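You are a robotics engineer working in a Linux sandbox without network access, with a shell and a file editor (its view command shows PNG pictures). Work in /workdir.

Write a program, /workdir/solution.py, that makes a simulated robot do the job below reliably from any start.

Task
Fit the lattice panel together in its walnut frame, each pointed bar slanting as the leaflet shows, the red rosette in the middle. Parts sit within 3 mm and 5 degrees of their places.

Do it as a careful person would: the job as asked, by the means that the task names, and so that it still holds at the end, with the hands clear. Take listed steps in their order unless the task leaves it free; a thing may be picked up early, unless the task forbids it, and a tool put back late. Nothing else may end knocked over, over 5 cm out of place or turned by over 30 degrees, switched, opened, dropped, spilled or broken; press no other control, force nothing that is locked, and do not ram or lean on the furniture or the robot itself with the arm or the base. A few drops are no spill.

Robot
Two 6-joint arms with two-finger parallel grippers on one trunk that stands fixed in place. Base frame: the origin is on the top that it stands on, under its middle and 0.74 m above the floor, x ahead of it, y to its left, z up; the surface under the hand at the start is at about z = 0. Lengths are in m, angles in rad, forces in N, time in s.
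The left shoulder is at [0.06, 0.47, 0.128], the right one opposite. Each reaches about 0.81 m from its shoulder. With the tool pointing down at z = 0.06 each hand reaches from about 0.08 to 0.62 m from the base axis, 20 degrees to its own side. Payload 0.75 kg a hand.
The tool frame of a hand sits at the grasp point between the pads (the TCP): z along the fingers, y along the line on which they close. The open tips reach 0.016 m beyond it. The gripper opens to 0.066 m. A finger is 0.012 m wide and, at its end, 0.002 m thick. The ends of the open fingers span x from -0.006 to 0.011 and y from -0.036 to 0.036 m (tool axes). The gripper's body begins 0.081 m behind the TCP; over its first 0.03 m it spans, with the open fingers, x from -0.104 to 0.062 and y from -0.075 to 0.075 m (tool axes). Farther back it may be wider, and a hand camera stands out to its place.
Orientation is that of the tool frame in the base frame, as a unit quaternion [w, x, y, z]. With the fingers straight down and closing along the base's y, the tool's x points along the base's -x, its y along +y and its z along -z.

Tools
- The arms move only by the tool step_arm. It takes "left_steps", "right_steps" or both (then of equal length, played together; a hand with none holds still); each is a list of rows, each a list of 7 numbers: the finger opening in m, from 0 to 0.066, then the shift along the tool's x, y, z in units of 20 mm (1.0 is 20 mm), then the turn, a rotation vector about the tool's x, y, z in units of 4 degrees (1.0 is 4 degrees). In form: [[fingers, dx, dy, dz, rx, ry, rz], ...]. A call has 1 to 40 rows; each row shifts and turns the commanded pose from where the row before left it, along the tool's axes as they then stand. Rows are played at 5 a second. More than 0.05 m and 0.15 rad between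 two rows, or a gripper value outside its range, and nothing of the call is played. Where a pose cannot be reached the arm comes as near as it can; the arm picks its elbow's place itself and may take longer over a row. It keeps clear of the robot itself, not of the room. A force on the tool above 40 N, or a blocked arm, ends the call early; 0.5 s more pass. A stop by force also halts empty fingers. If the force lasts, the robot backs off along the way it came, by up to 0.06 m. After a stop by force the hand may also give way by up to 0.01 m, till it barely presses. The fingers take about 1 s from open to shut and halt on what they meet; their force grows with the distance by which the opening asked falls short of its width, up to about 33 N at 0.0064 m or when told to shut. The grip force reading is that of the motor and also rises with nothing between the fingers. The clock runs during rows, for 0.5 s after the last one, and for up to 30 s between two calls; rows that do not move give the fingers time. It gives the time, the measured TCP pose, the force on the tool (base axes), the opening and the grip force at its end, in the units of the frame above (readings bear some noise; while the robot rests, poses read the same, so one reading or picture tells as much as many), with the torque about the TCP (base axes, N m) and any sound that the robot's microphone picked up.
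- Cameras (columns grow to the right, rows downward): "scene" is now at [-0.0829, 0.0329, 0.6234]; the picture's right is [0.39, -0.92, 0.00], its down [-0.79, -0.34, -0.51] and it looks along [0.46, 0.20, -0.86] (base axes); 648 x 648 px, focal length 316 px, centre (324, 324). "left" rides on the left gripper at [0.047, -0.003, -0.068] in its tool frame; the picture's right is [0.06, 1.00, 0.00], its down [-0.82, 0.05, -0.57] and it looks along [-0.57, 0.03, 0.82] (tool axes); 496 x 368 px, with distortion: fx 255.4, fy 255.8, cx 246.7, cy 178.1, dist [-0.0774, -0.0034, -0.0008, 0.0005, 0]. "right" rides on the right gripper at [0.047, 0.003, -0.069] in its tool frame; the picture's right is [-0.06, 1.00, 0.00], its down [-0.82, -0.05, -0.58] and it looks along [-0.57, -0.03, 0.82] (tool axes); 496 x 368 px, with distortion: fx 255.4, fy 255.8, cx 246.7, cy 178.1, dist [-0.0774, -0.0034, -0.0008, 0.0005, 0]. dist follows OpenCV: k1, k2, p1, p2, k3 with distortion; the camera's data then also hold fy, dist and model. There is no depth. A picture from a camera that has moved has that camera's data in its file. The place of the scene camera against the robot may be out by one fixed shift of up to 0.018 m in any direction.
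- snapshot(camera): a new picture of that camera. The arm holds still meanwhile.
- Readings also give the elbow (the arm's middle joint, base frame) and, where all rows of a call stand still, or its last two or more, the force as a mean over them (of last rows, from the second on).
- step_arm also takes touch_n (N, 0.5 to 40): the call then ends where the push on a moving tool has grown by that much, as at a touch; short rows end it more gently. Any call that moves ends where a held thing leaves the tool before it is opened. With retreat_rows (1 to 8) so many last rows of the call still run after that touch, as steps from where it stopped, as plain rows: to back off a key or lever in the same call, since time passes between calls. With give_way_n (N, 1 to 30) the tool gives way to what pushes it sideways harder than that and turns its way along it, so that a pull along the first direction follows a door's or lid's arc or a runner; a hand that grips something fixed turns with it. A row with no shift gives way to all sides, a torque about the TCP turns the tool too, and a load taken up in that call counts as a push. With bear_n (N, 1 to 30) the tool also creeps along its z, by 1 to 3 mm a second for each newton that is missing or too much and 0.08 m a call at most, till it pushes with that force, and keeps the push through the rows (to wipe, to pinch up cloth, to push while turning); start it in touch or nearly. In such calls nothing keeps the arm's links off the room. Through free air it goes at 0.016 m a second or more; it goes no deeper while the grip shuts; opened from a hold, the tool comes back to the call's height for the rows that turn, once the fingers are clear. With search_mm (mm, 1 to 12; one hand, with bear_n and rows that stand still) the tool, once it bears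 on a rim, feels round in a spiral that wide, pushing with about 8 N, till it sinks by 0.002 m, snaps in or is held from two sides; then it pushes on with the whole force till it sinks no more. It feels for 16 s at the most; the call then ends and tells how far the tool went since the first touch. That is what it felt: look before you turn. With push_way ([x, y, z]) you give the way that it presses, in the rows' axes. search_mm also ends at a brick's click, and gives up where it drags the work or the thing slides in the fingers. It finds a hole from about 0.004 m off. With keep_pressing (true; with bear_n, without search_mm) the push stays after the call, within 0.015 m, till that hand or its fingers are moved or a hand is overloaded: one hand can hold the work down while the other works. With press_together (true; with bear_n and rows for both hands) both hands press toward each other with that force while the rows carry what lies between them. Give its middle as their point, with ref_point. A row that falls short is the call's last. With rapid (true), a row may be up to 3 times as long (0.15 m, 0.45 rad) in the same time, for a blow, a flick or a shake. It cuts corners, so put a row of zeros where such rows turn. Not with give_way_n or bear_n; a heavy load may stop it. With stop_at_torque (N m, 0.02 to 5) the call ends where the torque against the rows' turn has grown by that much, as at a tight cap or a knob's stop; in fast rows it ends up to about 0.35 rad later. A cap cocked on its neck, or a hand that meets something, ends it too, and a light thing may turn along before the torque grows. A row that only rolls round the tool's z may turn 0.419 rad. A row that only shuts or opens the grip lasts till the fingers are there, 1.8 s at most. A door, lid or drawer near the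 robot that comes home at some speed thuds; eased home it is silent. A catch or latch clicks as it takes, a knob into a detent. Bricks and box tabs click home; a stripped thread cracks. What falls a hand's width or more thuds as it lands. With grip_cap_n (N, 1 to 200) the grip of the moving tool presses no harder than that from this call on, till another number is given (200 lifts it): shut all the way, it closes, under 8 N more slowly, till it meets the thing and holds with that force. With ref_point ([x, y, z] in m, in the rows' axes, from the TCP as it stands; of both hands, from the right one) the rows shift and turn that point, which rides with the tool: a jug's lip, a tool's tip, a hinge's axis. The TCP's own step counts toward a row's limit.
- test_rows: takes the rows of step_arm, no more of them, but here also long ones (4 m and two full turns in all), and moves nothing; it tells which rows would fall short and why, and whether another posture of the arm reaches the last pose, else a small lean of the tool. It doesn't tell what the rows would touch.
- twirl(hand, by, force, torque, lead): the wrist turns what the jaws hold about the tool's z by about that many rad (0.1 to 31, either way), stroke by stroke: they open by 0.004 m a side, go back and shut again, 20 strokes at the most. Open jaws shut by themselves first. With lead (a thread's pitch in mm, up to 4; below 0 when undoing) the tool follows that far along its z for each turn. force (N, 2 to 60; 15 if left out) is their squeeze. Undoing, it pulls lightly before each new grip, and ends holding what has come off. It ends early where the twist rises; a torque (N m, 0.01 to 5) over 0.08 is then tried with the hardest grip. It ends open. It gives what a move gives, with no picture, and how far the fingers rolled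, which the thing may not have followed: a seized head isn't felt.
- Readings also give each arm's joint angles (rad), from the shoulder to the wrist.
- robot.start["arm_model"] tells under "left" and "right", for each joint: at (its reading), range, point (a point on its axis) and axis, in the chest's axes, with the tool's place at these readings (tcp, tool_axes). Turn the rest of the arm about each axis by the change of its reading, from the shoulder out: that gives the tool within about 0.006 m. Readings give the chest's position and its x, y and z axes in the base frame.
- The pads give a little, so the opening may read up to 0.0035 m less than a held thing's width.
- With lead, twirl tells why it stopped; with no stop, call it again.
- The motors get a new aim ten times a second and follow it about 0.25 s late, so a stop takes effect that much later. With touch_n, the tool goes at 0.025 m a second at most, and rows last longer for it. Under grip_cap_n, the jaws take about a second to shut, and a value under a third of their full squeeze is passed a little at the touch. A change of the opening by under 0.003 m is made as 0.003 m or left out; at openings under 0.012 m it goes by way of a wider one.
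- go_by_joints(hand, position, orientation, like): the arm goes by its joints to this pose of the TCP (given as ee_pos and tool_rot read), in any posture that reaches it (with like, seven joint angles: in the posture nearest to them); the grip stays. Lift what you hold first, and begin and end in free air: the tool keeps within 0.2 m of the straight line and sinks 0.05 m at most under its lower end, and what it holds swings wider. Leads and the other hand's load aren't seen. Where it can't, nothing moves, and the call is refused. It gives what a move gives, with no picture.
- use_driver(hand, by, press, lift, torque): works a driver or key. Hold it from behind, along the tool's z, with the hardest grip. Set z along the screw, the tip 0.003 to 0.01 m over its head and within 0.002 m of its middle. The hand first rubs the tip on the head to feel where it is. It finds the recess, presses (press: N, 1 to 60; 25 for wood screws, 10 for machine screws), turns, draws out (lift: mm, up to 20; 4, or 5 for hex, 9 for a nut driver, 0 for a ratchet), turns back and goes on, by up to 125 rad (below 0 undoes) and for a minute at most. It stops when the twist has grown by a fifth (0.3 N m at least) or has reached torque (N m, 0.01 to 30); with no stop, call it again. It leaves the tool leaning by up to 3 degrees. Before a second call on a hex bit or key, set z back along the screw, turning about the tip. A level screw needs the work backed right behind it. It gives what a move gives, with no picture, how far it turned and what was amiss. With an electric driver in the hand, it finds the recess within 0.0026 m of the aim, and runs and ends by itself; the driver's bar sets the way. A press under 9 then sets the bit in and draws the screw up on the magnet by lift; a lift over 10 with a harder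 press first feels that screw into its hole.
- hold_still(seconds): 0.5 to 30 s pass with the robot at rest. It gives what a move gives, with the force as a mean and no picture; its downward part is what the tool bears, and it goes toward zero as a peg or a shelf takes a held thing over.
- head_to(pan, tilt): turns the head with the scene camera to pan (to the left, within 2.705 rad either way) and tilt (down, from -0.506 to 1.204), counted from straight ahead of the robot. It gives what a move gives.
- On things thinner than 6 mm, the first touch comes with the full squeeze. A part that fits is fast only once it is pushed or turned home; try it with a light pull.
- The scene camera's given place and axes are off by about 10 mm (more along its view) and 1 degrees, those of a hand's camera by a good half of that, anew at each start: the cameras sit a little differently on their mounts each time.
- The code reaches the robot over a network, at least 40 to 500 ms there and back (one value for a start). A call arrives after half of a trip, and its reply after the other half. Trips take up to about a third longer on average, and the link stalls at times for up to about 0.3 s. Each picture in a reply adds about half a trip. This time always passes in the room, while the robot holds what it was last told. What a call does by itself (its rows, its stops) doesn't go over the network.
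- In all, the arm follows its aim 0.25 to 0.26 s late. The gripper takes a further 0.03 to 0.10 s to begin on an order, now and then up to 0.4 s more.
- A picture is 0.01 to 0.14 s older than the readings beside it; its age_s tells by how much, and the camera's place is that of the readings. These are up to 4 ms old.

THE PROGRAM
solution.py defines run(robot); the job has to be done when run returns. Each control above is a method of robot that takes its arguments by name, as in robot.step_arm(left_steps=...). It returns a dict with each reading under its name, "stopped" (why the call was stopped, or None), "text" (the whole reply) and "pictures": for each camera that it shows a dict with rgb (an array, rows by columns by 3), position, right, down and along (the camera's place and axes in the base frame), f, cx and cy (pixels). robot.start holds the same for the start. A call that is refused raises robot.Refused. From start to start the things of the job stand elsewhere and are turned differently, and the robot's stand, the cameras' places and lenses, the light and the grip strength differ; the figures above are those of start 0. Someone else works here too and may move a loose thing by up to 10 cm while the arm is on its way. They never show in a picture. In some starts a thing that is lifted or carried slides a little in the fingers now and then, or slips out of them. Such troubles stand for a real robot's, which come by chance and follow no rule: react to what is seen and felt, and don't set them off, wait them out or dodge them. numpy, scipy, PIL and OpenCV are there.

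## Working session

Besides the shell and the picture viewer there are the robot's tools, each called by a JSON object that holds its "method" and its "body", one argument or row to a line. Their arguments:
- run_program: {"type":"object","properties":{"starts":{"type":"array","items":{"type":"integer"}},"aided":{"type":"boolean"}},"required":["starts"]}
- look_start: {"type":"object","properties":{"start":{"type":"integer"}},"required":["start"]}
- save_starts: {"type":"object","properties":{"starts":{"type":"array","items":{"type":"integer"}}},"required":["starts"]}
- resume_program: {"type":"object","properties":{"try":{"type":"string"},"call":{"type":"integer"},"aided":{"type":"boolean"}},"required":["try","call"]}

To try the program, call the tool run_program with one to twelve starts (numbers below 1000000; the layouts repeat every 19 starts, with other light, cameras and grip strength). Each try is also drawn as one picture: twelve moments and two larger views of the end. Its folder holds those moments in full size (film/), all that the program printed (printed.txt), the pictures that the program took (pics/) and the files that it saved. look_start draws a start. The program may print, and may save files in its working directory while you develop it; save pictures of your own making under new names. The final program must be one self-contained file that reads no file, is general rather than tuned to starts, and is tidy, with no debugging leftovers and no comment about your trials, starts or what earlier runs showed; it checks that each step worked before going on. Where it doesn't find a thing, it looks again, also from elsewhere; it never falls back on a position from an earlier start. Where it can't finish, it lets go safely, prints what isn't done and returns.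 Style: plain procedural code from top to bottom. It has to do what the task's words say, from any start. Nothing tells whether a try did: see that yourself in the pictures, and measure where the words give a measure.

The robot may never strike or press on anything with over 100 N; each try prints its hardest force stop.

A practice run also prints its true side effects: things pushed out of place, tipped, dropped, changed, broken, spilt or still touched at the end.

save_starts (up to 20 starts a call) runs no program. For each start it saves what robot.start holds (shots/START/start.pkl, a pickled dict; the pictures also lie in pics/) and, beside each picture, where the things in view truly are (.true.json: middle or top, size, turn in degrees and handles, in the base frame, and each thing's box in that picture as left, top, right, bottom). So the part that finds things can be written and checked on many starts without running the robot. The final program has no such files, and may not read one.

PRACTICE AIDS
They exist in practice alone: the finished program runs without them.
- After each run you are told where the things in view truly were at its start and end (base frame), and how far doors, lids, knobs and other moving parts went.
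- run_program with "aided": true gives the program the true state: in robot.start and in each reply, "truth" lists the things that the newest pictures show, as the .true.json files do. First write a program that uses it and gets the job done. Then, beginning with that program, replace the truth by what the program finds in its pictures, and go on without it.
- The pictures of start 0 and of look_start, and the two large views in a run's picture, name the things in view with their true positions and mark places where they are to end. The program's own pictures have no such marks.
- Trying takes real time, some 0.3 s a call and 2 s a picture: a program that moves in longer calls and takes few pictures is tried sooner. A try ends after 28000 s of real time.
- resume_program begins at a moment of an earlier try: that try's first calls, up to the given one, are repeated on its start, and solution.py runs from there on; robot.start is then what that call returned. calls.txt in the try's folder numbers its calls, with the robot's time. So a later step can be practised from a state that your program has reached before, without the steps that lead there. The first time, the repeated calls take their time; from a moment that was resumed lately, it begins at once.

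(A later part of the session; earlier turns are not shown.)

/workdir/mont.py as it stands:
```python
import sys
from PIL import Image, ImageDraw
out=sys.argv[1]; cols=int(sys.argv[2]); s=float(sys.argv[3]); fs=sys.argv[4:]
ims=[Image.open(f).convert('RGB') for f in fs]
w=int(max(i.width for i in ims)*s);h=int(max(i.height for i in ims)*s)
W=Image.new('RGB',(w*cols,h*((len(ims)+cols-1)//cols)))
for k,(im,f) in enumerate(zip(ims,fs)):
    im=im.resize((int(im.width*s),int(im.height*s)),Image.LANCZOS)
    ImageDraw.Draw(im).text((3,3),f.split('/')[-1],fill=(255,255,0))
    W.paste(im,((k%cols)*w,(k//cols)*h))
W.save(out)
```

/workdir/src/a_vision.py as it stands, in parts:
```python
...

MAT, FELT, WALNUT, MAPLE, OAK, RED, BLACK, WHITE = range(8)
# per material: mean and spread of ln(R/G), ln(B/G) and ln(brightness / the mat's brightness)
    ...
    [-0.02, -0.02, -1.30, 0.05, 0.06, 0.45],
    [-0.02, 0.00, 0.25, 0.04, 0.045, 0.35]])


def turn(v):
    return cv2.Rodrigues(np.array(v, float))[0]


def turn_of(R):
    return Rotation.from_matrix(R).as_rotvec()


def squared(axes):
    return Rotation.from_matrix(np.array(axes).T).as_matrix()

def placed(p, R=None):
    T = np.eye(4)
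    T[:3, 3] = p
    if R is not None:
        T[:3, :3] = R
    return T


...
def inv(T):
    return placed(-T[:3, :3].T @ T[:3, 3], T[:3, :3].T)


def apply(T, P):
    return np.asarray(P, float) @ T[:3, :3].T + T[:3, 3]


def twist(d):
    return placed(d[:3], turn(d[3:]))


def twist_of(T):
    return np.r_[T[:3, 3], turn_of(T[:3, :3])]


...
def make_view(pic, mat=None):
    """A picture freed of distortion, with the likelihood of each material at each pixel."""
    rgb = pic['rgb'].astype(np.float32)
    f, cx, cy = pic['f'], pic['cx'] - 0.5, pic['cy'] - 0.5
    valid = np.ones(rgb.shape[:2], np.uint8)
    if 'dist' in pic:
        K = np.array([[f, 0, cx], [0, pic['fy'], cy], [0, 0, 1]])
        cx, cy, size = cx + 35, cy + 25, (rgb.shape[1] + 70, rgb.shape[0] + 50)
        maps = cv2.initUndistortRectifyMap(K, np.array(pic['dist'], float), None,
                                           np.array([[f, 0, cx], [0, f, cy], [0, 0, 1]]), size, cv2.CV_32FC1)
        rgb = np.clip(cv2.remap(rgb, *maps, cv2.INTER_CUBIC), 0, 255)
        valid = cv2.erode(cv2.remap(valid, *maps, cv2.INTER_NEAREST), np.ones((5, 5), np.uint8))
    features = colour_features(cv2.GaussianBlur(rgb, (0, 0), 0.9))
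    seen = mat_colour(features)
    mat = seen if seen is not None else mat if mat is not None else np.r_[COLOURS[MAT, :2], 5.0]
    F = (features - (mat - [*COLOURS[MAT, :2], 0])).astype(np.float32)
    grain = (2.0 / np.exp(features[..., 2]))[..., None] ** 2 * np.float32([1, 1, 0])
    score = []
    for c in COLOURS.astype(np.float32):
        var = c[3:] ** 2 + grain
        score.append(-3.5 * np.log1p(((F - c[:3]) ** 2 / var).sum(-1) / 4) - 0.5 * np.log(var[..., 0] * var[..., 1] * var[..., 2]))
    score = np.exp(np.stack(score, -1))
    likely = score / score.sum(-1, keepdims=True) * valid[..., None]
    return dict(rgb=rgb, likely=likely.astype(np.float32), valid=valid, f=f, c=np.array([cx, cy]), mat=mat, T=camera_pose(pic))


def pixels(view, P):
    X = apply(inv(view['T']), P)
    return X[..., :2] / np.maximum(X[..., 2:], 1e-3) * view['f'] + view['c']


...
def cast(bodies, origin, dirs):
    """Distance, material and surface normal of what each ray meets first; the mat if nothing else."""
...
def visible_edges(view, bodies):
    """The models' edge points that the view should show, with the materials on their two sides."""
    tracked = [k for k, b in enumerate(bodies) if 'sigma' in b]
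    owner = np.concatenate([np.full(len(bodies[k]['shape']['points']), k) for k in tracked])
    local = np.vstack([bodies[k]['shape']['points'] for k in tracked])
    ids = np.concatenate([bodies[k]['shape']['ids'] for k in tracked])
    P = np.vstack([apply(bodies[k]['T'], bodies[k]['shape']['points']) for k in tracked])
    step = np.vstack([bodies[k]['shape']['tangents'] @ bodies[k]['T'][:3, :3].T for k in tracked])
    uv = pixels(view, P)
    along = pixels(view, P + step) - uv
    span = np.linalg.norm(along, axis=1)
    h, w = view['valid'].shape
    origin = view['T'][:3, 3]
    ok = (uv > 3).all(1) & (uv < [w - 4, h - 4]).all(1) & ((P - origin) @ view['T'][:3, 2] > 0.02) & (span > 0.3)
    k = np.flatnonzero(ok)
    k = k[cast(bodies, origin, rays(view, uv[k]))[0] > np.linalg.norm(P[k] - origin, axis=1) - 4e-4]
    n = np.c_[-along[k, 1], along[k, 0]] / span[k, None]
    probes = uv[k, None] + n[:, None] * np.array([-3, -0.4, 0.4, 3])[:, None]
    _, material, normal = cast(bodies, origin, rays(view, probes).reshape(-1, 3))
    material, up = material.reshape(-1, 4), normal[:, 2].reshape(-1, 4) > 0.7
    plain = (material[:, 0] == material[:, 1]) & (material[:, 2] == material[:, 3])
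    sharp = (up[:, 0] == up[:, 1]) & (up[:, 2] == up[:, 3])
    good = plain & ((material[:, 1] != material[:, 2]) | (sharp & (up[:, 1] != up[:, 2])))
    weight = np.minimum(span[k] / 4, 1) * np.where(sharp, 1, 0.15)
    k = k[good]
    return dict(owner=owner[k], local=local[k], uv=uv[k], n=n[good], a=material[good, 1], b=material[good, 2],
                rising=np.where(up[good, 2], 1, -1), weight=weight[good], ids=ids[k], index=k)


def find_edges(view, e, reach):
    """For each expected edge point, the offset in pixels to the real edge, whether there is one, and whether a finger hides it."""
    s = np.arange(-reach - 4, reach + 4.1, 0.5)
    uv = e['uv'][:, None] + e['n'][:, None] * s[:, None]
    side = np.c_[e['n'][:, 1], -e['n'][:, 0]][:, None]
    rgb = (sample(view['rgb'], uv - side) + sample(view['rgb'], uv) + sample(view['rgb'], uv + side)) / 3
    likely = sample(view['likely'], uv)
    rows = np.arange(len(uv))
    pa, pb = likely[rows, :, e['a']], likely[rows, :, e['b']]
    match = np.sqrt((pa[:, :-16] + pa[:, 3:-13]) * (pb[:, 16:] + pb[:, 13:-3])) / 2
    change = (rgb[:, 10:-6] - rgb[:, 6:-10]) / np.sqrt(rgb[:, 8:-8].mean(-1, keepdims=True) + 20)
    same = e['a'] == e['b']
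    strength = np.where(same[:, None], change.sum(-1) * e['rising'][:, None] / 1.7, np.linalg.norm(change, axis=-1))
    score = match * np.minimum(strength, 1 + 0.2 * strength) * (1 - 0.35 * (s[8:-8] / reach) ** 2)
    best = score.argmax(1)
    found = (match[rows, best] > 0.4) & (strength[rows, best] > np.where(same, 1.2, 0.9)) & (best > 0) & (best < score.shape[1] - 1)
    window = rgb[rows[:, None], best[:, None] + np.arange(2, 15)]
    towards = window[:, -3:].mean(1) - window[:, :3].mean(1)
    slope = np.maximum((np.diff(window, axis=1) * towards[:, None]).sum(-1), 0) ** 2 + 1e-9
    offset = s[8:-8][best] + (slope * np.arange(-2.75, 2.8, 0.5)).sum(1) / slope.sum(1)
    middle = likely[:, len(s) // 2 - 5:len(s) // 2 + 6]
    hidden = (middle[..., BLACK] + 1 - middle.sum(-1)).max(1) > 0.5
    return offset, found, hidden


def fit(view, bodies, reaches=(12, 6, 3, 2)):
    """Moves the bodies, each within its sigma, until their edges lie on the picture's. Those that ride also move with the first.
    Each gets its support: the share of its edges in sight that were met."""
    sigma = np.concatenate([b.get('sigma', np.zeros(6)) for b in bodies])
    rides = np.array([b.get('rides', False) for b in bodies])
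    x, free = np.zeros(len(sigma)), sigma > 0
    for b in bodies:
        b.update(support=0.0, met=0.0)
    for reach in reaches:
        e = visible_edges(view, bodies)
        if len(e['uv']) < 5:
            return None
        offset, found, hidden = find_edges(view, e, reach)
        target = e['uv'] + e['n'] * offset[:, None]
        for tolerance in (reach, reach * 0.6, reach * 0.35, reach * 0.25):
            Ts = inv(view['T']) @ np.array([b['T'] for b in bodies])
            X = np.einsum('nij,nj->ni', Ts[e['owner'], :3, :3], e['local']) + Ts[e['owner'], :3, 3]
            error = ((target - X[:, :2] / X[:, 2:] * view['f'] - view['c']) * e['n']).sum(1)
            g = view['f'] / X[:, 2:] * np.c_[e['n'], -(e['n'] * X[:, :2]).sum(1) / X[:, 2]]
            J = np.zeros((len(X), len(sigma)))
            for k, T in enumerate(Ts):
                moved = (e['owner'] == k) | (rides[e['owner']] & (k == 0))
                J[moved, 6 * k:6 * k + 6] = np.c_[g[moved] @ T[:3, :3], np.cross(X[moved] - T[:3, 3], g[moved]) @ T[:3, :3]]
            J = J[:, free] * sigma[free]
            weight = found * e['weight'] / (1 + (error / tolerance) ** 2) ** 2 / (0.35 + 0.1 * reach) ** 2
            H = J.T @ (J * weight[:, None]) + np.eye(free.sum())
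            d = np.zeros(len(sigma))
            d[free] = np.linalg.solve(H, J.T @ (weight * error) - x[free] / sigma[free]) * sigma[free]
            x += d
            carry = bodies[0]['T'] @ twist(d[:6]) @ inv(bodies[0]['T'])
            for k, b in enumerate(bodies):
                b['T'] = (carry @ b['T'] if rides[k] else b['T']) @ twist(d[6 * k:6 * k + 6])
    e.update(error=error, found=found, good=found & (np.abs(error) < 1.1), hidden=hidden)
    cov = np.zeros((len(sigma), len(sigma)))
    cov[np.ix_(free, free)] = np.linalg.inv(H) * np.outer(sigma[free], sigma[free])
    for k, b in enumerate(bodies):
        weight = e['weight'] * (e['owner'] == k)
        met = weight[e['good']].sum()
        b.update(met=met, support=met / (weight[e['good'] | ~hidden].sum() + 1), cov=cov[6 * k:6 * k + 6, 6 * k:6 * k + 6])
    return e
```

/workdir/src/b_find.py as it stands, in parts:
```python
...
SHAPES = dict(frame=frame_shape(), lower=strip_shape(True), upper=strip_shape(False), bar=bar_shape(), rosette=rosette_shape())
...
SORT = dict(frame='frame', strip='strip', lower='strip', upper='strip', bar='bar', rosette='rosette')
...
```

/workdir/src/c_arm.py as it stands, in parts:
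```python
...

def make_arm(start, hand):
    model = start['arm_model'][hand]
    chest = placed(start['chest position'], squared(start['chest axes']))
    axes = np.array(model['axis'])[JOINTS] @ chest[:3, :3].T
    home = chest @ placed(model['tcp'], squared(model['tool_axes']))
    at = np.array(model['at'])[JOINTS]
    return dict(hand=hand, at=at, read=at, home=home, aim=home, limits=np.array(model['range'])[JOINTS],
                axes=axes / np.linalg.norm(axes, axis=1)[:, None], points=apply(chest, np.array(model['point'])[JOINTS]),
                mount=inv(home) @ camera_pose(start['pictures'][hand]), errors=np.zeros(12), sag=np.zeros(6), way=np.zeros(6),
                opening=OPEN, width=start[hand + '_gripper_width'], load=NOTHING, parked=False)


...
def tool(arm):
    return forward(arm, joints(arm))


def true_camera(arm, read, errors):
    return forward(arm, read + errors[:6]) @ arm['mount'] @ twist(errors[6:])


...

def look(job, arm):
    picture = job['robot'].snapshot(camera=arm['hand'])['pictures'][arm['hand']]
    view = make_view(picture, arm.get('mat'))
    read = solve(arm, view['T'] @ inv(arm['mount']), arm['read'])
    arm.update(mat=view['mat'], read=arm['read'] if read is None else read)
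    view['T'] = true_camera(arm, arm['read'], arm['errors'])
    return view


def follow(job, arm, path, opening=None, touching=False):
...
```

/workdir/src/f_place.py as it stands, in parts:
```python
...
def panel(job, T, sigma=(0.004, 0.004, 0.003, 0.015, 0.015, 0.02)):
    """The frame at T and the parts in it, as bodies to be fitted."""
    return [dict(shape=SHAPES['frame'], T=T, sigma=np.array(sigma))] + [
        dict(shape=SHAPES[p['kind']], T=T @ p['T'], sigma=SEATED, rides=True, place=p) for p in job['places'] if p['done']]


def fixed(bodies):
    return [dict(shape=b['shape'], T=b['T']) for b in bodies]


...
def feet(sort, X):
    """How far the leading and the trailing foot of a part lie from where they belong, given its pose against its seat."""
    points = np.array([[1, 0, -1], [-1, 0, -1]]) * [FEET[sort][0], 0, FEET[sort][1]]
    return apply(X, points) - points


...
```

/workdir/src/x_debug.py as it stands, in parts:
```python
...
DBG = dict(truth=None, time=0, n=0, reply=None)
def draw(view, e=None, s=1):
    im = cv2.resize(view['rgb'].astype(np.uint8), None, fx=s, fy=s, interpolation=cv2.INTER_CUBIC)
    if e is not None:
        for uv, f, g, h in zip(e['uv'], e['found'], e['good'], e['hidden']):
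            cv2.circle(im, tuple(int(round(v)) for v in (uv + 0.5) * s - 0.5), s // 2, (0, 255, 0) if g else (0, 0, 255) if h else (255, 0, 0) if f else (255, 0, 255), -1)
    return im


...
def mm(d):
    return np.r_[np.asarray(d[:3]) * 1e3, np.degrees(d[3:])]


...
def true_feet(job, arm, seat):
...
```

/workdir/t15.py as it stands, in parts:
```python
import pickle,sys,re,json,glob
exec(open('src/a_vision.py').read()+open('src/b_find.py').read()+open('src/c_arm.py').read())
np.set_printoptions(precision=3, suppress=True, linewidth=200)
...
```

View /workdir/v/a.png

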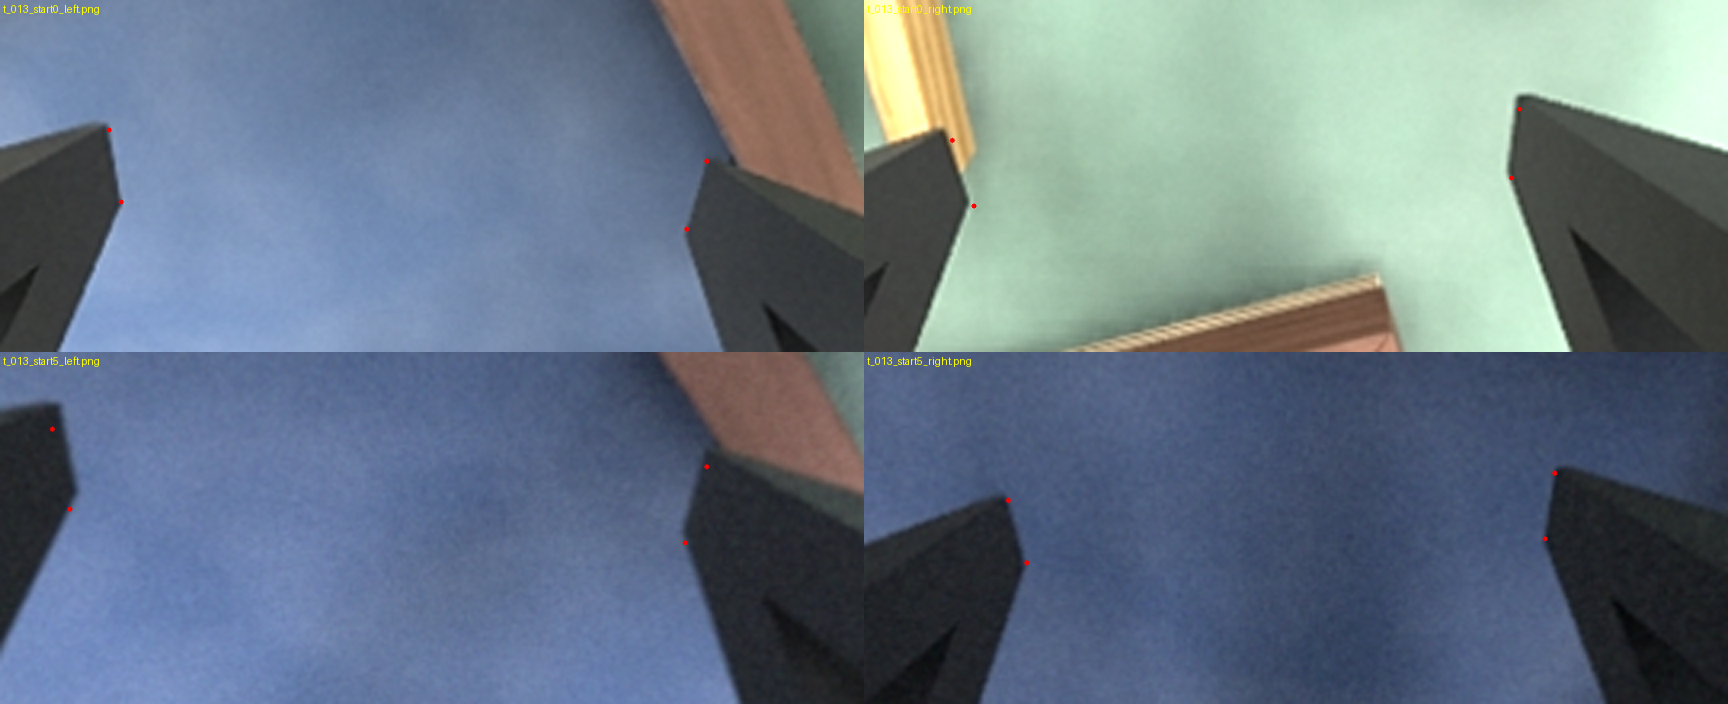

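```bash
cd /workdir; python3 - <<'EOF'
s=open('src/a_vision.py').read()
s=s.replace("MAT, FELT, WALNUT, MAPLE, OAK, RED, BLACK, WHITE = range(8)","MAT, FELT, WALNUT, MAPLE, OAK, RED, BLACK, WHITE, ANY = range(9)")
s=s.replace("""    [-0.02, 0.00, 0.25, 0.04, 0.045, 0.35]])
""","""    [-0.02, 0.00, 0.25, 0.04, 0.045, 0.35]])
# per material: how readily it passes for each of them in glare or deep shade
ALIKE = np.float32([
    [1.0, 0.2, 0.0, 0.0, 0.0, 0.0, 0.3, 0.1],
    [0.1, 1.0, 0.0, 0.0, 0.0, 0.0, 0.8, 0.0],
    [0.0, 0.0, 1.0, 0.0, 0.1, 0.1, 0.2, 0.0],
    [0.0, 0.0, 0.1, 1.0, 0.3, 0.0, 0.0, 0.9],
    [0.0, 0.0, 0.4, 0.4, 1.0, 0.0, 0.0, 0.1],
    [0.0, 0.0, 0.1, 0.0, 0.0, 1.0, 0.0, 0.0],
    [0.0, 0.0, 0.0, 0.0, 0.0, 0.0, 1.0, 0.0],
    [0.0, 0.0, 0.0, 0.0, 0.0, 0.0, 0.0, 1.0],
    [0.8, 0.8, 0.8, 0.8, 0.8, 0.8, 0.8, 0.8]])
""")
s=s.replace("valid=valid, f=f,","fingers=np.zeros_like(valid), f=f,")
s=s.replace("h, w = view['valid'].shape","h, w = view['fingers'].shape")
s=s.replace("""    k = np.flatnonzero(ok)
    k = k[cast(""","""    k = np.flatnonzero(ok)
    held = np.array([b.get('held', False) for b in bodies])[owner]
    k = k[held[k] | (view['fingers'][uv[k, 1].astype(int), uv[k, 0].astype(int)] == 0)]
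    k = k[cast(""")
s=s.replace("""    k = k[good]
    return dict(owner=owner[k], local=local[k], uv=uv[k], n=n[good], a=material[good, 1], b=material[good, 2],
                rising=np.where(up[good, 2], 1, -1), weight=weight[good], ids=ids[k], index=k)
""","""    own = np.array([b['shape']['solids'][0][1] for b in bodies])[owner[k]]
    material[held[k, None] & (material != own[:, None])] = ANY
    k = k[good]
    return dict(owner=owner[k], local=local[k], uv=uv[k], n=n[good], a=material[good, 1], b=material[good, 2],
                rising=np.where(up[good, 2], 1, -1), weight=weight[good], line=np.unique(owner[k] * 1000 + ids[k], return_inverse=True)[1])
""")
s=s.replace("""    pa, pb = likely[rows, :, e['a']], likely[rows, :, e['b']]
""","""    pa, pb = (np.einsum('nsm,nm->ns', likely, ALIKE[e[k]]) for k in 'ab')
""")
s=s.replace("""    rides = np.array([b.get('rides', False) for b in bodies])
""","""    rides = np.array([b.get('rides', False) for b in bodies])
    pivots = [placed(b.get('pivot', np.zeros(3))) for b in bodies]
""")
s=s.replace("""        target = e['uv'] + e['n'] * offset[:, None]
""","""        target = e['uv'] + e['n'] * offset[:, None]
        trust = found * e['weight'] / (1 + np.bincount(e['line'], found * e['weight'])[e['line']] / LINE)
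""")
s=s.replace("""            for k, T in enumerate(Ts):
""","""            for k, T in enumerate(Ts @ pivots):
""")
s=s.replace("weight = found * e['weight'] / (1 + (error","weight = trust / (1 + (error")
s=s.replace("@ twist(d[6 * k:6 * k + 6])\n","@ pivots[k] @ twist(d[6 * k:6 * k + 6]) @ inv(pivots[k])\n")
s=s.replace("\n\ndef turn(v):","LINE = 10\n\n\ndef turn(v):",1)
open('src/a_vision.py','w').write(s)
s=open('src/c_arm.py').read()
s=s.replace("""    view['T'] = true_camera(arm, arm['read'], arm['errors'])
    return view
""","""    view['T'] = true_camera(arm, arm['read'], arm['errors'])
    mask_fingers(view, tool(arm), arm['width'])
    return view
""")
s=s.replace("""def look(job, arm):""","""def mask_fingers(view, T, width):
    for side in (-1, 1):
        outline = (FINGER + [0, width / 2, 0]) * [1, side, 1]
        cv2.fillPoly(view['fingers'], [pixels(view, apply(T, outline)).astype(np.int32)], 1)
    view['fingers'] = cv2.dilate(view['fingers'], np.ones((15, 15), np.uint8))


def look(job, arm):""")
s=s.replace("""

def make_arm(""","""FINGER = np.array([(7.7, 0, 16), (-1.5, 0, 16), (-30, 5, -62), (-10, 100, -55), (19, 70, -37), (19, 24, -36), (7.7, 2, 16)]) * 1e-3


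def make_arm(""")
open('src/c_arm.py','w').write(s)
EOF
cat > t20.py <<'EOF'
import pickle,sys,os
exec(''.join(open('src/%s.py'%f).read() for f in 'a_vision b_find c_arm d_survey e_plan f_place x_debug'.split()))
name=sys.argv[1]; lo,hi=int(sys.argv[2]),int(sys.argv[3]); show=[int(x) for x in sys.argv[4:]]
D=pickle.load(open('data/%s.pkl'%name,'rb'))
PAD=np.array([0.003,0,0.010])
held=None
for i,d in enumerate(D):
    if not lo<=i<hi or d['caller'] not in('fetch','watch'): continue
    arm=d['arm']; v=make_view(d['pic'],arm['mat']); v['T']=d['T']; mask_fingers(v,d['tool'],arm['width'])
    job=dict(places=d['places'])
    if d['caller']=='fetch':
        held=arm['held']
        b=dict(shape=SHAPES[arm['kind']],T=d['tool']@held,held=True,pivot=apply(inv(held),PAD),sigma=np.array([0.0015,0.0015,0.001,0.015,0.01,0.012*(arm['kind']!='rosette')]))
        e=fit(v,[b],(16,8,4,2,2)); held=first=inv(d['tool'])@b['T']
        print(i,'FETCH',arm['kind'],mm(twist_of(inv(arm['held'])@held)),'%.2f %.0f'%(b['support'],b['met']))
    elif held is not None:
        b=dict(shape=SHAPES[arm['kind']],T=d['tool']@held,held=True,pivot=apply(inv(held),PAD),sigma=np.array([0.0004,0.0002,0.0002,0.002,0.015,0.002*(arm['kind']!='rosette')]))
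        bodies=panel(job,d['seen'])
        fit(v,bodies+fixed([b]),(12,6,3))
        e=fit(v,bodies+[b],(5,3,2)); held=inv(d['tool'])@b['T']
        off=feet(SORT[arm['kind']],inv(bodies[0]['T']@d['seat'])@b['T'])
        DBG['truth']=d['truth']; job['frame']=d['frame']; arm['held']=held
        print(i,'   ',mm(twist_of(inv(first)@held)),'%.2f'%b['support'],'panel',' '.join('%.2f'%x['support'] for x in bodies),'feet',off[0]*1e3,off[1]*1e3,true_feet(job,arm,d['seat']))
    else: continue
    if i in show: cv2.imwrite('v/w%d.png'%i,draw(v,e,2)[...,::-1])
EOF
python3 t20.py 013_start0 0 135 | sed 's/  */ /g'
```

```text
19 FETCH lower [-1.1 -0.2 -0. -0.2 0.1 0.1] 0.98 124
20 [ 0.1 0.2 0.4 0. 0.3 -0.1] 0.98 panel 0.99 feet [ 4.5 -3.7 40.5] [ 4.6 -4.3 46.1] true [ 5.3 -3.7 43.7] tilt 2
21 [ 0. 0.3 0.7 0. 0.6 -0.2] 0.99 panel 0.99 feet [-2.7 -4.6 24.2] [-2.3 -5.1 36.1] true [-1.2 -5.5 30.7] tilt 3
22 [ 0. 0.3 0.9 -0. 0.7 -0.3] 0.99 panel 0.99 feet [-2. -0.1 22.2] [-1.7 -0.2 33.7] true [-1.2 -0.4 28.7] tilt 3
23 [ 0.1 0.4 0.9 -0. 0.7 -0.3] 0.98 panel 0.98 feet [-2.6 0.2 11.5] [-1.8 1.4 28.3] true [-1. 0.6 20.7] tilt 5
24 [ 0. 0.5 0.9 -0. 0.7 -0.4] 0.99 panel 0.97 feet [ 0.3 0.5 12.3] [ 0.6 2.5 21.8] true [ 1.1 1.2 17.7] tilt 2
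25 [-0. 0.2 1.3 -0. 1. -0.2] 0.99 panel 1.00 feet [ 0.4 -0.5 12.2] [ 0.4 0.4 14.1] true [ 1. 0.2 12.7] tilt 0
26 [-0. 0.2 1.5 -0. 1.2 -0.2] 0.98 panel 1.00 feet [ 0.9 0.4 36.6] [ 0.9 3.3 36.8] true [ 1.3 2.2 36.7] tilt 1
27 [-0. 0.2 1.5 -0. 1.2 -0.2] 0.99 panel 0.98 feet [-2.9 -0.6 24.2] [-2.5 0.9 36.1] true [-2.2 -0.2 30.7] tilt 3
28 [-0. 0.2 1.6 -0. 1.2 -0.2] 0.99 panel 0.98 feet [-1.6 0.7 21.9] [-1.2 0.8 34.3] true [-0. 0.4 27.7] tilt 3
29 [ 0. 0.4 1.5 -0. 1.2 -0.3] 0.99 panel 0.98 feet [-1.6 -0.6 12.3] [-0.9 -0.9 29.2] true [-0.2 -0.6 20.7] tilt 4
30 [-0. 0.4 1.4 -0. 1.1 -0.4] 0.99 panel 0.98 feet [ 0.4 0.8 13.4] [ 0.6 1. 23.1] true [ 0.4 0.2 18.7] tilt 2
31 [-0. 0.5 1.5 -0. 1.2 -0.4] 0.99 panel 1.00 feet [ 2.7 0.4 14.6] [ 2.7 0.5 15.1] true [ 2.6 0.8 14.7] tilt 1
32 [-0. 0.3 1.7 -0. 1.3 -0.3] 0.99 panel 1.00 feet [ 5.3 3.2 40.1] [ 5.3 2.9 38.4] true [ 4.9 2.3 39.7] tilt 1
33 [-0. 0.3 1.7 -0. 1.3 -0.3] 0.99 panel 0.98 feet [-0.7 0.5 24.6] [-0.4 0.6 35.6] true [-0.6 0.4 29.7] tilt 3
34 [-0. 0.3 1.7 -0. 1.3 -0.3] 0.99 panel 0.98 feet [-1.5 1. 22.4] [-1.1 0.4 34.5] true [-0.6 0.4 28.7] tilt 3
35 [-0. 0.4 1.6 -0. 1.3 -0.4] 0.98 panel 0.95 feet [-2.9 0.3 11.3] [-2.1 -0.2 28.9] true [-1.8 -0.3 19.7] tilt 5
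36 [-0. 0.5 1.5 -0. 1.2 -0.4] 0.99 panel 0.97 feet [ 0.2 0.1 11.5] [ 0.5 -0. 23. ] true [ 1.4 0. 17.7] tilt 3
37 [-0.1 0.4 1.8 -0. 1.4 -0.4] 0.99 panel 1.00 feet [ 0.3 -0.1 10.6] [ 0.4 0.2 13.1] true [ 0.4 0.2 11.7] tilt 0
38 [-0.1 0.4 1.9 -0. 1.5 -0.4] 0.99 panel 0.99 feet [ 0.3 -0.4 2.6] [0.3 0. 4.6] true [0.4 0.2 2.7] tilt 1
44 FETCH lower [-0.2 0.4 0.8 0.2 0.5 -0.3] 0.97 137
45 [-0. 0. -0. -0. -0.1 -0. ] 0.99 panel 0.98 0.99 feet [ 0. 0.7 41.7] [ 0.3 -1.1 51.5] true [ 0.8 0.5 47.7] tilt 3
46 [-0. -0. 0.4 -0. 0.2 -0. ] 0.99 panel 0.97 0.98 feet [-2.9 -2.1 23.7] [-2.4 -3.5 37.4] true [-1.8 -2. 31.7] tilt 4
47 [ 0. 0. 0.2 -0. 0.1 -0. ] 0.98 panel 0.96 0.94 feet [-1.2 0.4 20.6] [-0.8 0.9 32.2] true [-0.2 0.8 26.7] tilt 3
48 [ 0. 0. 0.3 -0. 0.1 -0. ] 0.99 panel 0.90 0.96 feet [-1.9 0.1 10.1] [-1.2 0.2 27.1] true [-0.4 -0.2 19.7] tilt 5
49 [-0.1 0.1 0.9 -0. 0.5 -0.1] 0.98 panel 0.94 0.97 feet [-0.4 0.2 10.1] [-0. 0.7 22.6] true [ 0.8 0.5 16.7] tilt 3
50 [-0.2 -0.1 1.5 -0. 1. 0. ] 0.99 panel 0.96 0.96 feet [-0.2 0.1 8.8] [-0.2 -0.2 10.2] true [0.8 0.5 8.7] tilt 1
51 [-0. -0.1 0.7 -0. 0.3 0.1] 0.97 panel 0.99 0.99 feet [-0.5 2. 34.5] [-0.4 2.8 32.5] true [ 0.2 2.7 33.7] tilt 1
52 [ 0. -0.1 0.6 -0. 0.2 0.1] 0.99 panel 0.96 0.95 feet [-1.9 0.2 24.4] [-1.6 0.3 35.1] true [-1.2 1. 30.7] tilt 3
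53 [ 0. -0.1 0.6 -0. 0.2 0.1] 0.99 panel 0.94 0.94 feet [-2.4 -0.2 22.6] [-2. -0. 34.9] true [-1.4 -0. 29.7] tilt 3
54 [-0. 0. 0.6 -0. 0.2 -0. ] 0.99 panel 0.92 0.97 feet [-1. 0.3 10. ] [-0.1 0.3 27.7] true [ 0.8 0.5 19.7] tilt 5
55 [-0.2 0. 1.3 -0. 0.7 -0.1] 0.99 panel 0.94 0.97 feet [-0.6 0.3 9. ] [-0.1 0.3 22.4] true [ 0.6 -0.4 15.7] tilt 3
56 [-0.2 0.1 1.6 -0. 0.9 -0.1] 0.99 panel 0.95 0.97 feet [-0.6 0.1 6.2] [-0.3 1.2 16.9] true [ 1. 1.5 10.7] tilt 2
57 [-0. 0.1 1. -0. 0.5 -0.1] 0.99 panel 0.97 0.95 feet [ 0.9 1.4 29.4] [ 1. 2.4 37.1] true [ 1.2 2.5 33.7] tilt 2
58 [ 0.1 0.1 0.8 -0. 0.3 -0.1] 0.98 panel 0.97 0.94 feet [-1.2 0.9 22.3] [-0.9 0.4 33.1] true [-1.2 1. 27.7] tilt 3
59 [ 0.1 0.1 0.8 -0. 0.2 -0.1] 0.98 panel 0.95 0.97 feet [-2.7 -0. 11.6] [-1.9 0.4 29.1] true [-2.4 0.2 20.7] tilt 5
60 [ 0. 0.1 0.7 -0. 0.1 -0.1] 0.98 panel 0.91 0.99 feet [-0.2 0.2 13.1] [ 0.7 0. 31. ] true [ 0.8 0.5 22.7] tilt 5
61 [-0. 0. 1.2 -0. 0.5 -0. ] 0.99 panel 0.96 0.99 feet [-0. 0.4 10.8] [ 0. 0.4 13.9] true [ 0.2 -0.2 12.7] tilt 1
62 [-0.1 0. 1.5 -0. 0.8 -0. ] 0.99 panel 0.95 0.98 feet [-0.1 0.1 2. ] [-0.1 0.3 5.5] true [ 0.2 -0.2 3.7] tilt 1
66 FETCH upper [-0.6 0.3 -0.4 0.2 0.3 -0.2] 0.97 139
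67 [-0.1 -0.1 0. 0. 0. 0. ] 0.95 panel 0.94 0.98 0.46 feet [-0.3 -2.4 39.1] [ 0. -3. 50.5] true [ 1.4 -3.6 45.7] tilt 177
68 [-0.1 -0. 0. 0. -0. -0. ] 0.98 panel 0.86 0.97 0.79 feet [-4. 2.4 19.8] [-2.5 3.3 43.8] true [-1.3 2.2 31.7] tilt 173
69 [-0.2 -0. 0.1 0. -0. -0. ] 0.95 panel 0.88 0.96 0.48 feet [-3.2 1.5 20.9] [-1.5 2.4 45.8] true [-0.4 2. 33.7] tilt 173
70 [-0. -0. 0.1 0. -0.1 -0. ] 0.96 panel 0.88 0.97 0.79 feet [-0.4 -1.7 22.8] [ 0.4 -1.9 40.5] true [ 1.9 -1.6 31.7] tilt 175
71 [-0. 0. 0.1 0. -0.1 -0.1] 0.97 panel 0.83 0.98 0.61 feet [-3.8 0.4 10.2] [-3. 0.6 27.1] true [-1.8 0.2 18.7] tilt 175
72 [-0.1 0. 0. 0. -0.1 -0.1] 0.97 panel 0.82 0.96 0.74 feet [-0.7 0.3 10.2] [-0.2 1.7 25.1] true [ 1.6 1.5 17.7] tilt 176
73 [-0.1 0.1 0.1 0. -0. -0.1] 0.97 panel 0.82 0.96 0.78 feet [-0.2 -0.2 8.8] [-0. 1.8 17.5] true [ 0.6 1.7 13.7] tilt 178
74 [-0.1 0. 0.2 0. 0.1 -0.1] 0.99 panel 0.75 0.95 0.89 feet [-0.9 -0.3 0. ] [-0.5 0.5 11.2] true [0.4 0.8 5.7] tilt 177
78 FETCH upper [-1. 0. 0.3 0.2 0.5 0. ] 0.99 137
79 [-0.1 0. -0. -0. -0. -0.1] 0.96 panel 0.89 0.97 0.68 0.97 feet [ 1.6 1.7 34.4] [ 1.9 1.2 44.6] true [ 2.2 1.7 39.7] tilt 177
80 [-0.1 0.1 -0.3 -0. -0.3 -0.1] 0.93 panel 0.86 0.98 0.82 0.99 feet [-1.4 0.3 20.1] [-1. 0.5 32.5] true [-0.2 0.2 27.7] tilt 176
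81 [-0.1 0.2 0.1 -0. 0. -0.2] 0.90 panel 0.83 0.97 0.73 0.99 feet [-4.7 0.6 7.2] [-2.6 1.5 35.4] true [-1.9 1.6 21.7] tilt 172
82 [-0. 0.2 0.4 -0. 0.3 -0.3] 0.93 panel 0.83 0.95 0.80 0.99 feet [-1.5 0.5 4.5] [ 0.1 1.6 29.1] true [ 0.8 -0. 16.7] tilt 173
83 [-0.1 0.1 0.8 -0. 0.5 -0.2] 0.91 panel 0.79 0.94 0.93 0.98 feet [-1.2 0. -0.5] [-0.6 1.6 15.4] true [-0.2 0.2 7.7] tilt 176
84 [-0.1 0.1 0.3 0. 0.1 -0.2] 0.94 panel 0.85 0.97 0.86 0.99 feet [-1.4 0. 18.6] [-0.8 3.2 34.6] true [ 1. 1. 26.7] tilt 175
85 [-0.1 0.1 0.1 0. -0.1 -0.2] 0.94 panel 0.85 0.98 0.59 0.99 feet [-1.2 0.4 17.8] [-0.9 0.7 29.3] true [ 0.8 -0. 24.7] tilt 177
86 [-0. 0.2 0.2 0. 0. -0.2] 0.94 panel 0.87 0.98 0.63 0.99 feet [-2.3 -0. 23.4] [-2.3 1.3 23.8] true [-1.1 0.4 24.7] tilt 180
87 [-0.1 0.1 0. 0. -0.1 -0.2] 0.94 panel 0.88 0.99 0.82 0.99 feet [-3.2 2.7 22.9] [-2.9 1.6 34.3] true [-1.9 1.6 29.7] tilt 177
88 [-0. 0.2 0.6 0. 0.3 -0.2] 0.92 panel 0.83 0.98 0.83 0.99 feet [-3.7 -0.2 9.2] [-1.5 0.3 38.8] true [-0.2 0.2 24.7] tilt 172
89 [-0.1 0.2 0.6 0. 0.4 -0.3] 0.94 panel 0.81 0.96 0.90 0.98 feet [-0.9 -0.2 9.1] [ 0.7 0.1 33.8] true [ 1.8 -0.2 21.7] tilt 173
90 [-0.1 0.4 0.5 0. 0.2 -0.4] 0.92 panel 0.84 0.95 0.89 0.98 feet [-0. 0.3 7. ] [-0. 0.1 9.1] true [ 0.8 -0. 8.7] tilt 180
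91 [ 0.1 0.4 1.2 0. 0.9 -0.4] 0.93 panel 0.85 0.94 0.87 0.99 feet [0.4 0.2 3.8] [ 0.4 -0.2 5.2] true [ 0.8 -0. 5.7] tilt 179
95 FETCH rosette [ 0.3 0. 0.2 -0.8 -0.8 -0. ] 0.88 105
96 [ 0. -0. 0.2 -0. -0.4 -0. ] 0.86 panel 0.97 0.94 0.93 0.92 0.94 feet [ 2.2 0.6 35.1] [ 2.7 0.5 40.8] true [ 5.8 0.1 39.7] tilt 9
97 [ 0. -0. 0.1 -0. -0.4 -0. ] 0.88 panel 0.97 0.89 0.97 0.93 0.95 feet [-1. -3.2 24.5] [-0.5 -3.4 31.1] true [ 3. -2.9 29.7] tilt 11
98 [ 0. -0. 0.2 -0. -0.4 -0. ] 0.86 panel 0.97 0.95 0.94 0.95 0.96 feet [-0.9 0.9 20.6] [-0.3 0.7 27.5] true [ 3.1 0.7 25.7] tilt 11
99 [ 0. -0. 0.2 -0. -0.6 -0. ] 0.88 panel 0.97 0.91 0.94 0.96 0.97 feet [-2.4 -0.3 22.2] [-1.7 -0.4 29.4] true [ 1.4 -0.3 27.7] tilt 12
100 [ 0. -0. 0.1 0. -0.5 -0. ] 0.83 panel 0.97 0.88 0.98 0.90 0.97 feet [-0.6 0.3 12.7] [ 0. 0.1 19.4] true [ 3.6 -0.1 17.7] tilt 11
101 [-0. -0. 0.1 0. -0.4 -0. ] 0.83 panel 0.98 0.89 0.95 0.92 0.97 feet [-0.9 0.5 11.8] [ 0.3 0.3 21.3] true [ 4.5 0.4 17.7] tilt 15
102 [ 0.1 -0. 0.1 0. -0.1 0. ] 0.87 panel 0.97 0.86 0.94 0.83 0.97 feet [-0.3 0.9 9.4] [-0.3 0.9 9.3] true [ 0.8 0.5 11.7] tilt 1
103 [ 0. -0. 0.1 0. -0.1 0. ] 0.85 panel 0.98 0.86 0.98 0.85 0.97 feet [-0.3 1.1 5.7] [-0.3 1. 5.6] true [0.3 1.4 7.7] tilt 1
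107 FETCH bar [-1.9 -0. 1.1 -0.2 -0.3 -0.3] 0.91 96
108 [ 0.2 0. 0. -0. 0.2 -0. ] 0.87 panel 0.99 0.93 0.20 0.96 0.93 0.77 feet [-5.1 0.6 44.7] [-4.4 0.4 55.3] true [-4. 0.7 49.7] tilt 8
109 [ 0.3 0.1 0.1 -0. 0.3 -0.1] 0.82 panel 0.98 0.83 0.00 0.97 0.86 0.95 feet [-1.7 -0.1 23. ] [-0.7 -0.2 35.4] true [ 0.1 -0.2 28.7] tilt 10
110 [ 0.5 0.1 0.1 -0. 0.6 -0.1] 0.87 panel 0.91 0.82 0.00 0.96 0.00 0.82 feet [-0.2 -0.5 10.8] [ 0.8 -0.4 22.9] true [ 0.6 -1.1 16.7] tilt 9
111 [ 0.3 0.1 0.1 -0. 0.3 -0.1] 0.88 panel 0.85 0.84 0.00 0.96 0.00 0.89 feet [ 0. -0.3 10.8] [ 0.9 0.1 22.7] true [ 1.5 -0.5 16.7] tilt 9
112 [ 0.3 0. 0.1 -0. 0.2 -0.1] 0.91 panel 0.91 0.92 0.00 0.96 0.00 0.92 feet [0.7 0.1 6. ] [0.7 1.3 7.6] true [0.9 0.3 6.7] tilt 1
113 [ 0.4 0.1 0.1 -0. 0.3 -0.1] 0.86 panel 0.97 0.77 0.50 0.93 0.81 0.94 feet [ 1.2 -0.3 27.2] [ 1.3 1.5 28. ] true [ 2.6 1.4 27.7] tilt 1
114 [ 0.3 0.1 0.2 -0. 0.2 -0.1] 0.84 panel 0.99 0.95 0.00 0.95 0.81 0.96 feet [-2.5 -0.3 21.2] [-1.8 0.1 31.2] true [ 0.4 1.2 25.7] tilt 8
115 [ 0.3 0.1 0.2 -0. 0.1 -0.1] 0.86 panel 0.99 0.79 0.00 0.97 0.75 0.93 feet [-0.2 0.9 21.8] [ 0.4 1.3 31.3] true [ 2.1 2.2 26.7] tilt 8
116 [ 0.4 0.1 0.2 -0. 0.3 -0.1] 0.85 panel 0.93 0.91 0.00 0.95 0.85 0.97 feet [ 0.5 0. 23. ] [ 1. -0.1 31.6] true [ 3.2 0.5 26.7] tilt 7
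117 [ 0.4 0.1 0.2 -0. 0.5 -0.1] 0.89 panel 0.99 0.72 0.00 0.92 0.58 0.94 feet [-3.4 -1.9 13.7] [-3. -1.8 20.7] true [-1.6 -1.3 17.7] tilt 5
118 [ 0.4 0.1 0.1 -0. 0.5 -0.1] 0.87 panel 0.96 0.85 0.00 0.93 0.71 0.95 feet [-1.8 -0.9 15.6] [-1.4 -0.1 24.1] true [ 0.1 -0.2 19.7] tilt 6
119 [ 0.4 0.1 0.1 -0. 0.5 -0.1] 0.87 panel 0.96 0.90 0.00 0.96 0.00 0.83 feet [ 0.5 -1.7 14.3] [ 0.5 -1.3 14.4] true [ 1.5 -0.5 14.7] tilt 0
120 [ 0.4 0.1 0.1 -0. 0.5 -0.1] 0.85 panel 0.99 0.83 0.45 0.95 0.79 0.92 feet [ 0.4 -1.8 39.6] [ 0.4 -1.5 39.2] true [ 1.5 -0.5 39.7] tilt 0
121 [ 0.3 0.1 0.1 -0. 0.2 -0.1] 0.85 panel 0.99 0.84 0.00 0.94 0.86 0.93 feet [-3.9 -0.8 26.6] [-3.5 -0.3 34.7] true [-1.3 0.1 30.7] tilt 7
122 [ 0.3 0.1 0.2 -0. 0.1 -0.1] 0.86 panel 0.99 0.93 0.00 0.95 0.81 0.95 feet [-1.4 0.5 23.6] [-0.7 0.6 33.8] true [ 1.3 1.7 28.7] tilt 8
123 [-0. 0.1 0.2 -0. -0.3 -0.1] 0.86 panel 0.92 0.79 0.00 0.96 0.75 0.91 feet [-0.5 -0.1 11.4] [ 0.2 -0.3 22. ] 
124 [-0.2 0.1 0.2 -0. -0.6 -0.1] 0.86 panel 0.84 0.81 0.00 0.96 0.40 0.97 feet [-0.2 -0.2 11.8] [ 0.6 -0.2 22.6] true [ 0.7 -0. 16.7] tilt 9
125 [-0.2 0. 0.2 -0. -0.6 -0.1] 0.89 panel 0.96 0.92 0.00 0.95 0.00 0.90 feet [0.5 0.1 8.1] [0.5 1.1 7.6] true [1.6 0.5 7.7] tilt 1
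126 [ 0.1 0.1 0.2 -0. -0.3 -0.1] 0.88 panel 0.94 0.79 0.75 0.95 0.85 0.93 feet [ 2. -0.1 30.6] [ 2. 0.6 30.3] true [ 2.5 1. 30.7] tilt 1
127 [ 0.2 0.1 0.3 -0. -0.3 -0.1] 0.87 panel 0.99 0.91 0.00 0.96 0.83 0.97 feet [-2.3 -0.5 23.2] [-1.7 -1. 32.7] true [-0.1 -0.6 27.7] tilt 8
128 [ 0.5 0.1 0.3 -0. 0.3 -0.1] 0.87 panel 0.90 0.79 0.00 0.96 0.67 0.94 feet [-0.2 -0.7 11.3] [ 0.6 -1.4 22.5] true [ 1.3 -0.9 16.7] tilt 9
129 [ 0.5 0.1 0.3 -0. 0.3 -0.1] 0.86 panel 0.84 0.86 0.00 0.99 0.00 0.95 feet [ 0.3 -0.2 10.6] [ 1. 0.3 21.1] true [ 1.9 -0.8 15.7] tilt 8
130 [ 0.5 0. 0.3 -0. 0.2 -0.1] 0.89 panel 0.98 0.93 0.00 0.95 0.00 0.90 feet [0.9 0.2 7.6] [0.9 1.2 9.7] true [1.4 0.1 8.7] tilt 2
131 [ 0.6 0. 0.3 -0. 0.1 -0.1] 0.90 panel 0.95 0.92 0.00 0.95 0.00 0.90 feet [ 0.3 0.1 -0.4] [0.4 0.2 3.2] true [1.4 0.1 1.7] tilt 3
```

```bash
cd /workdir; python3 mont.py v/a.png 2 0.8 runs/013_start0/d003_* runs/013_start0/d029_* runs/013_start0/d027_* runs/013_start0/d002_*; grep notch runs/013_start5/printed.txt
```

```text
  78 notch 0.60 0.01 [0]
 116 notch 0.01 0.74 [180]
 118 notch -0.26 0.88 [180]
 120 notch 0.85 0.07 [0]
```

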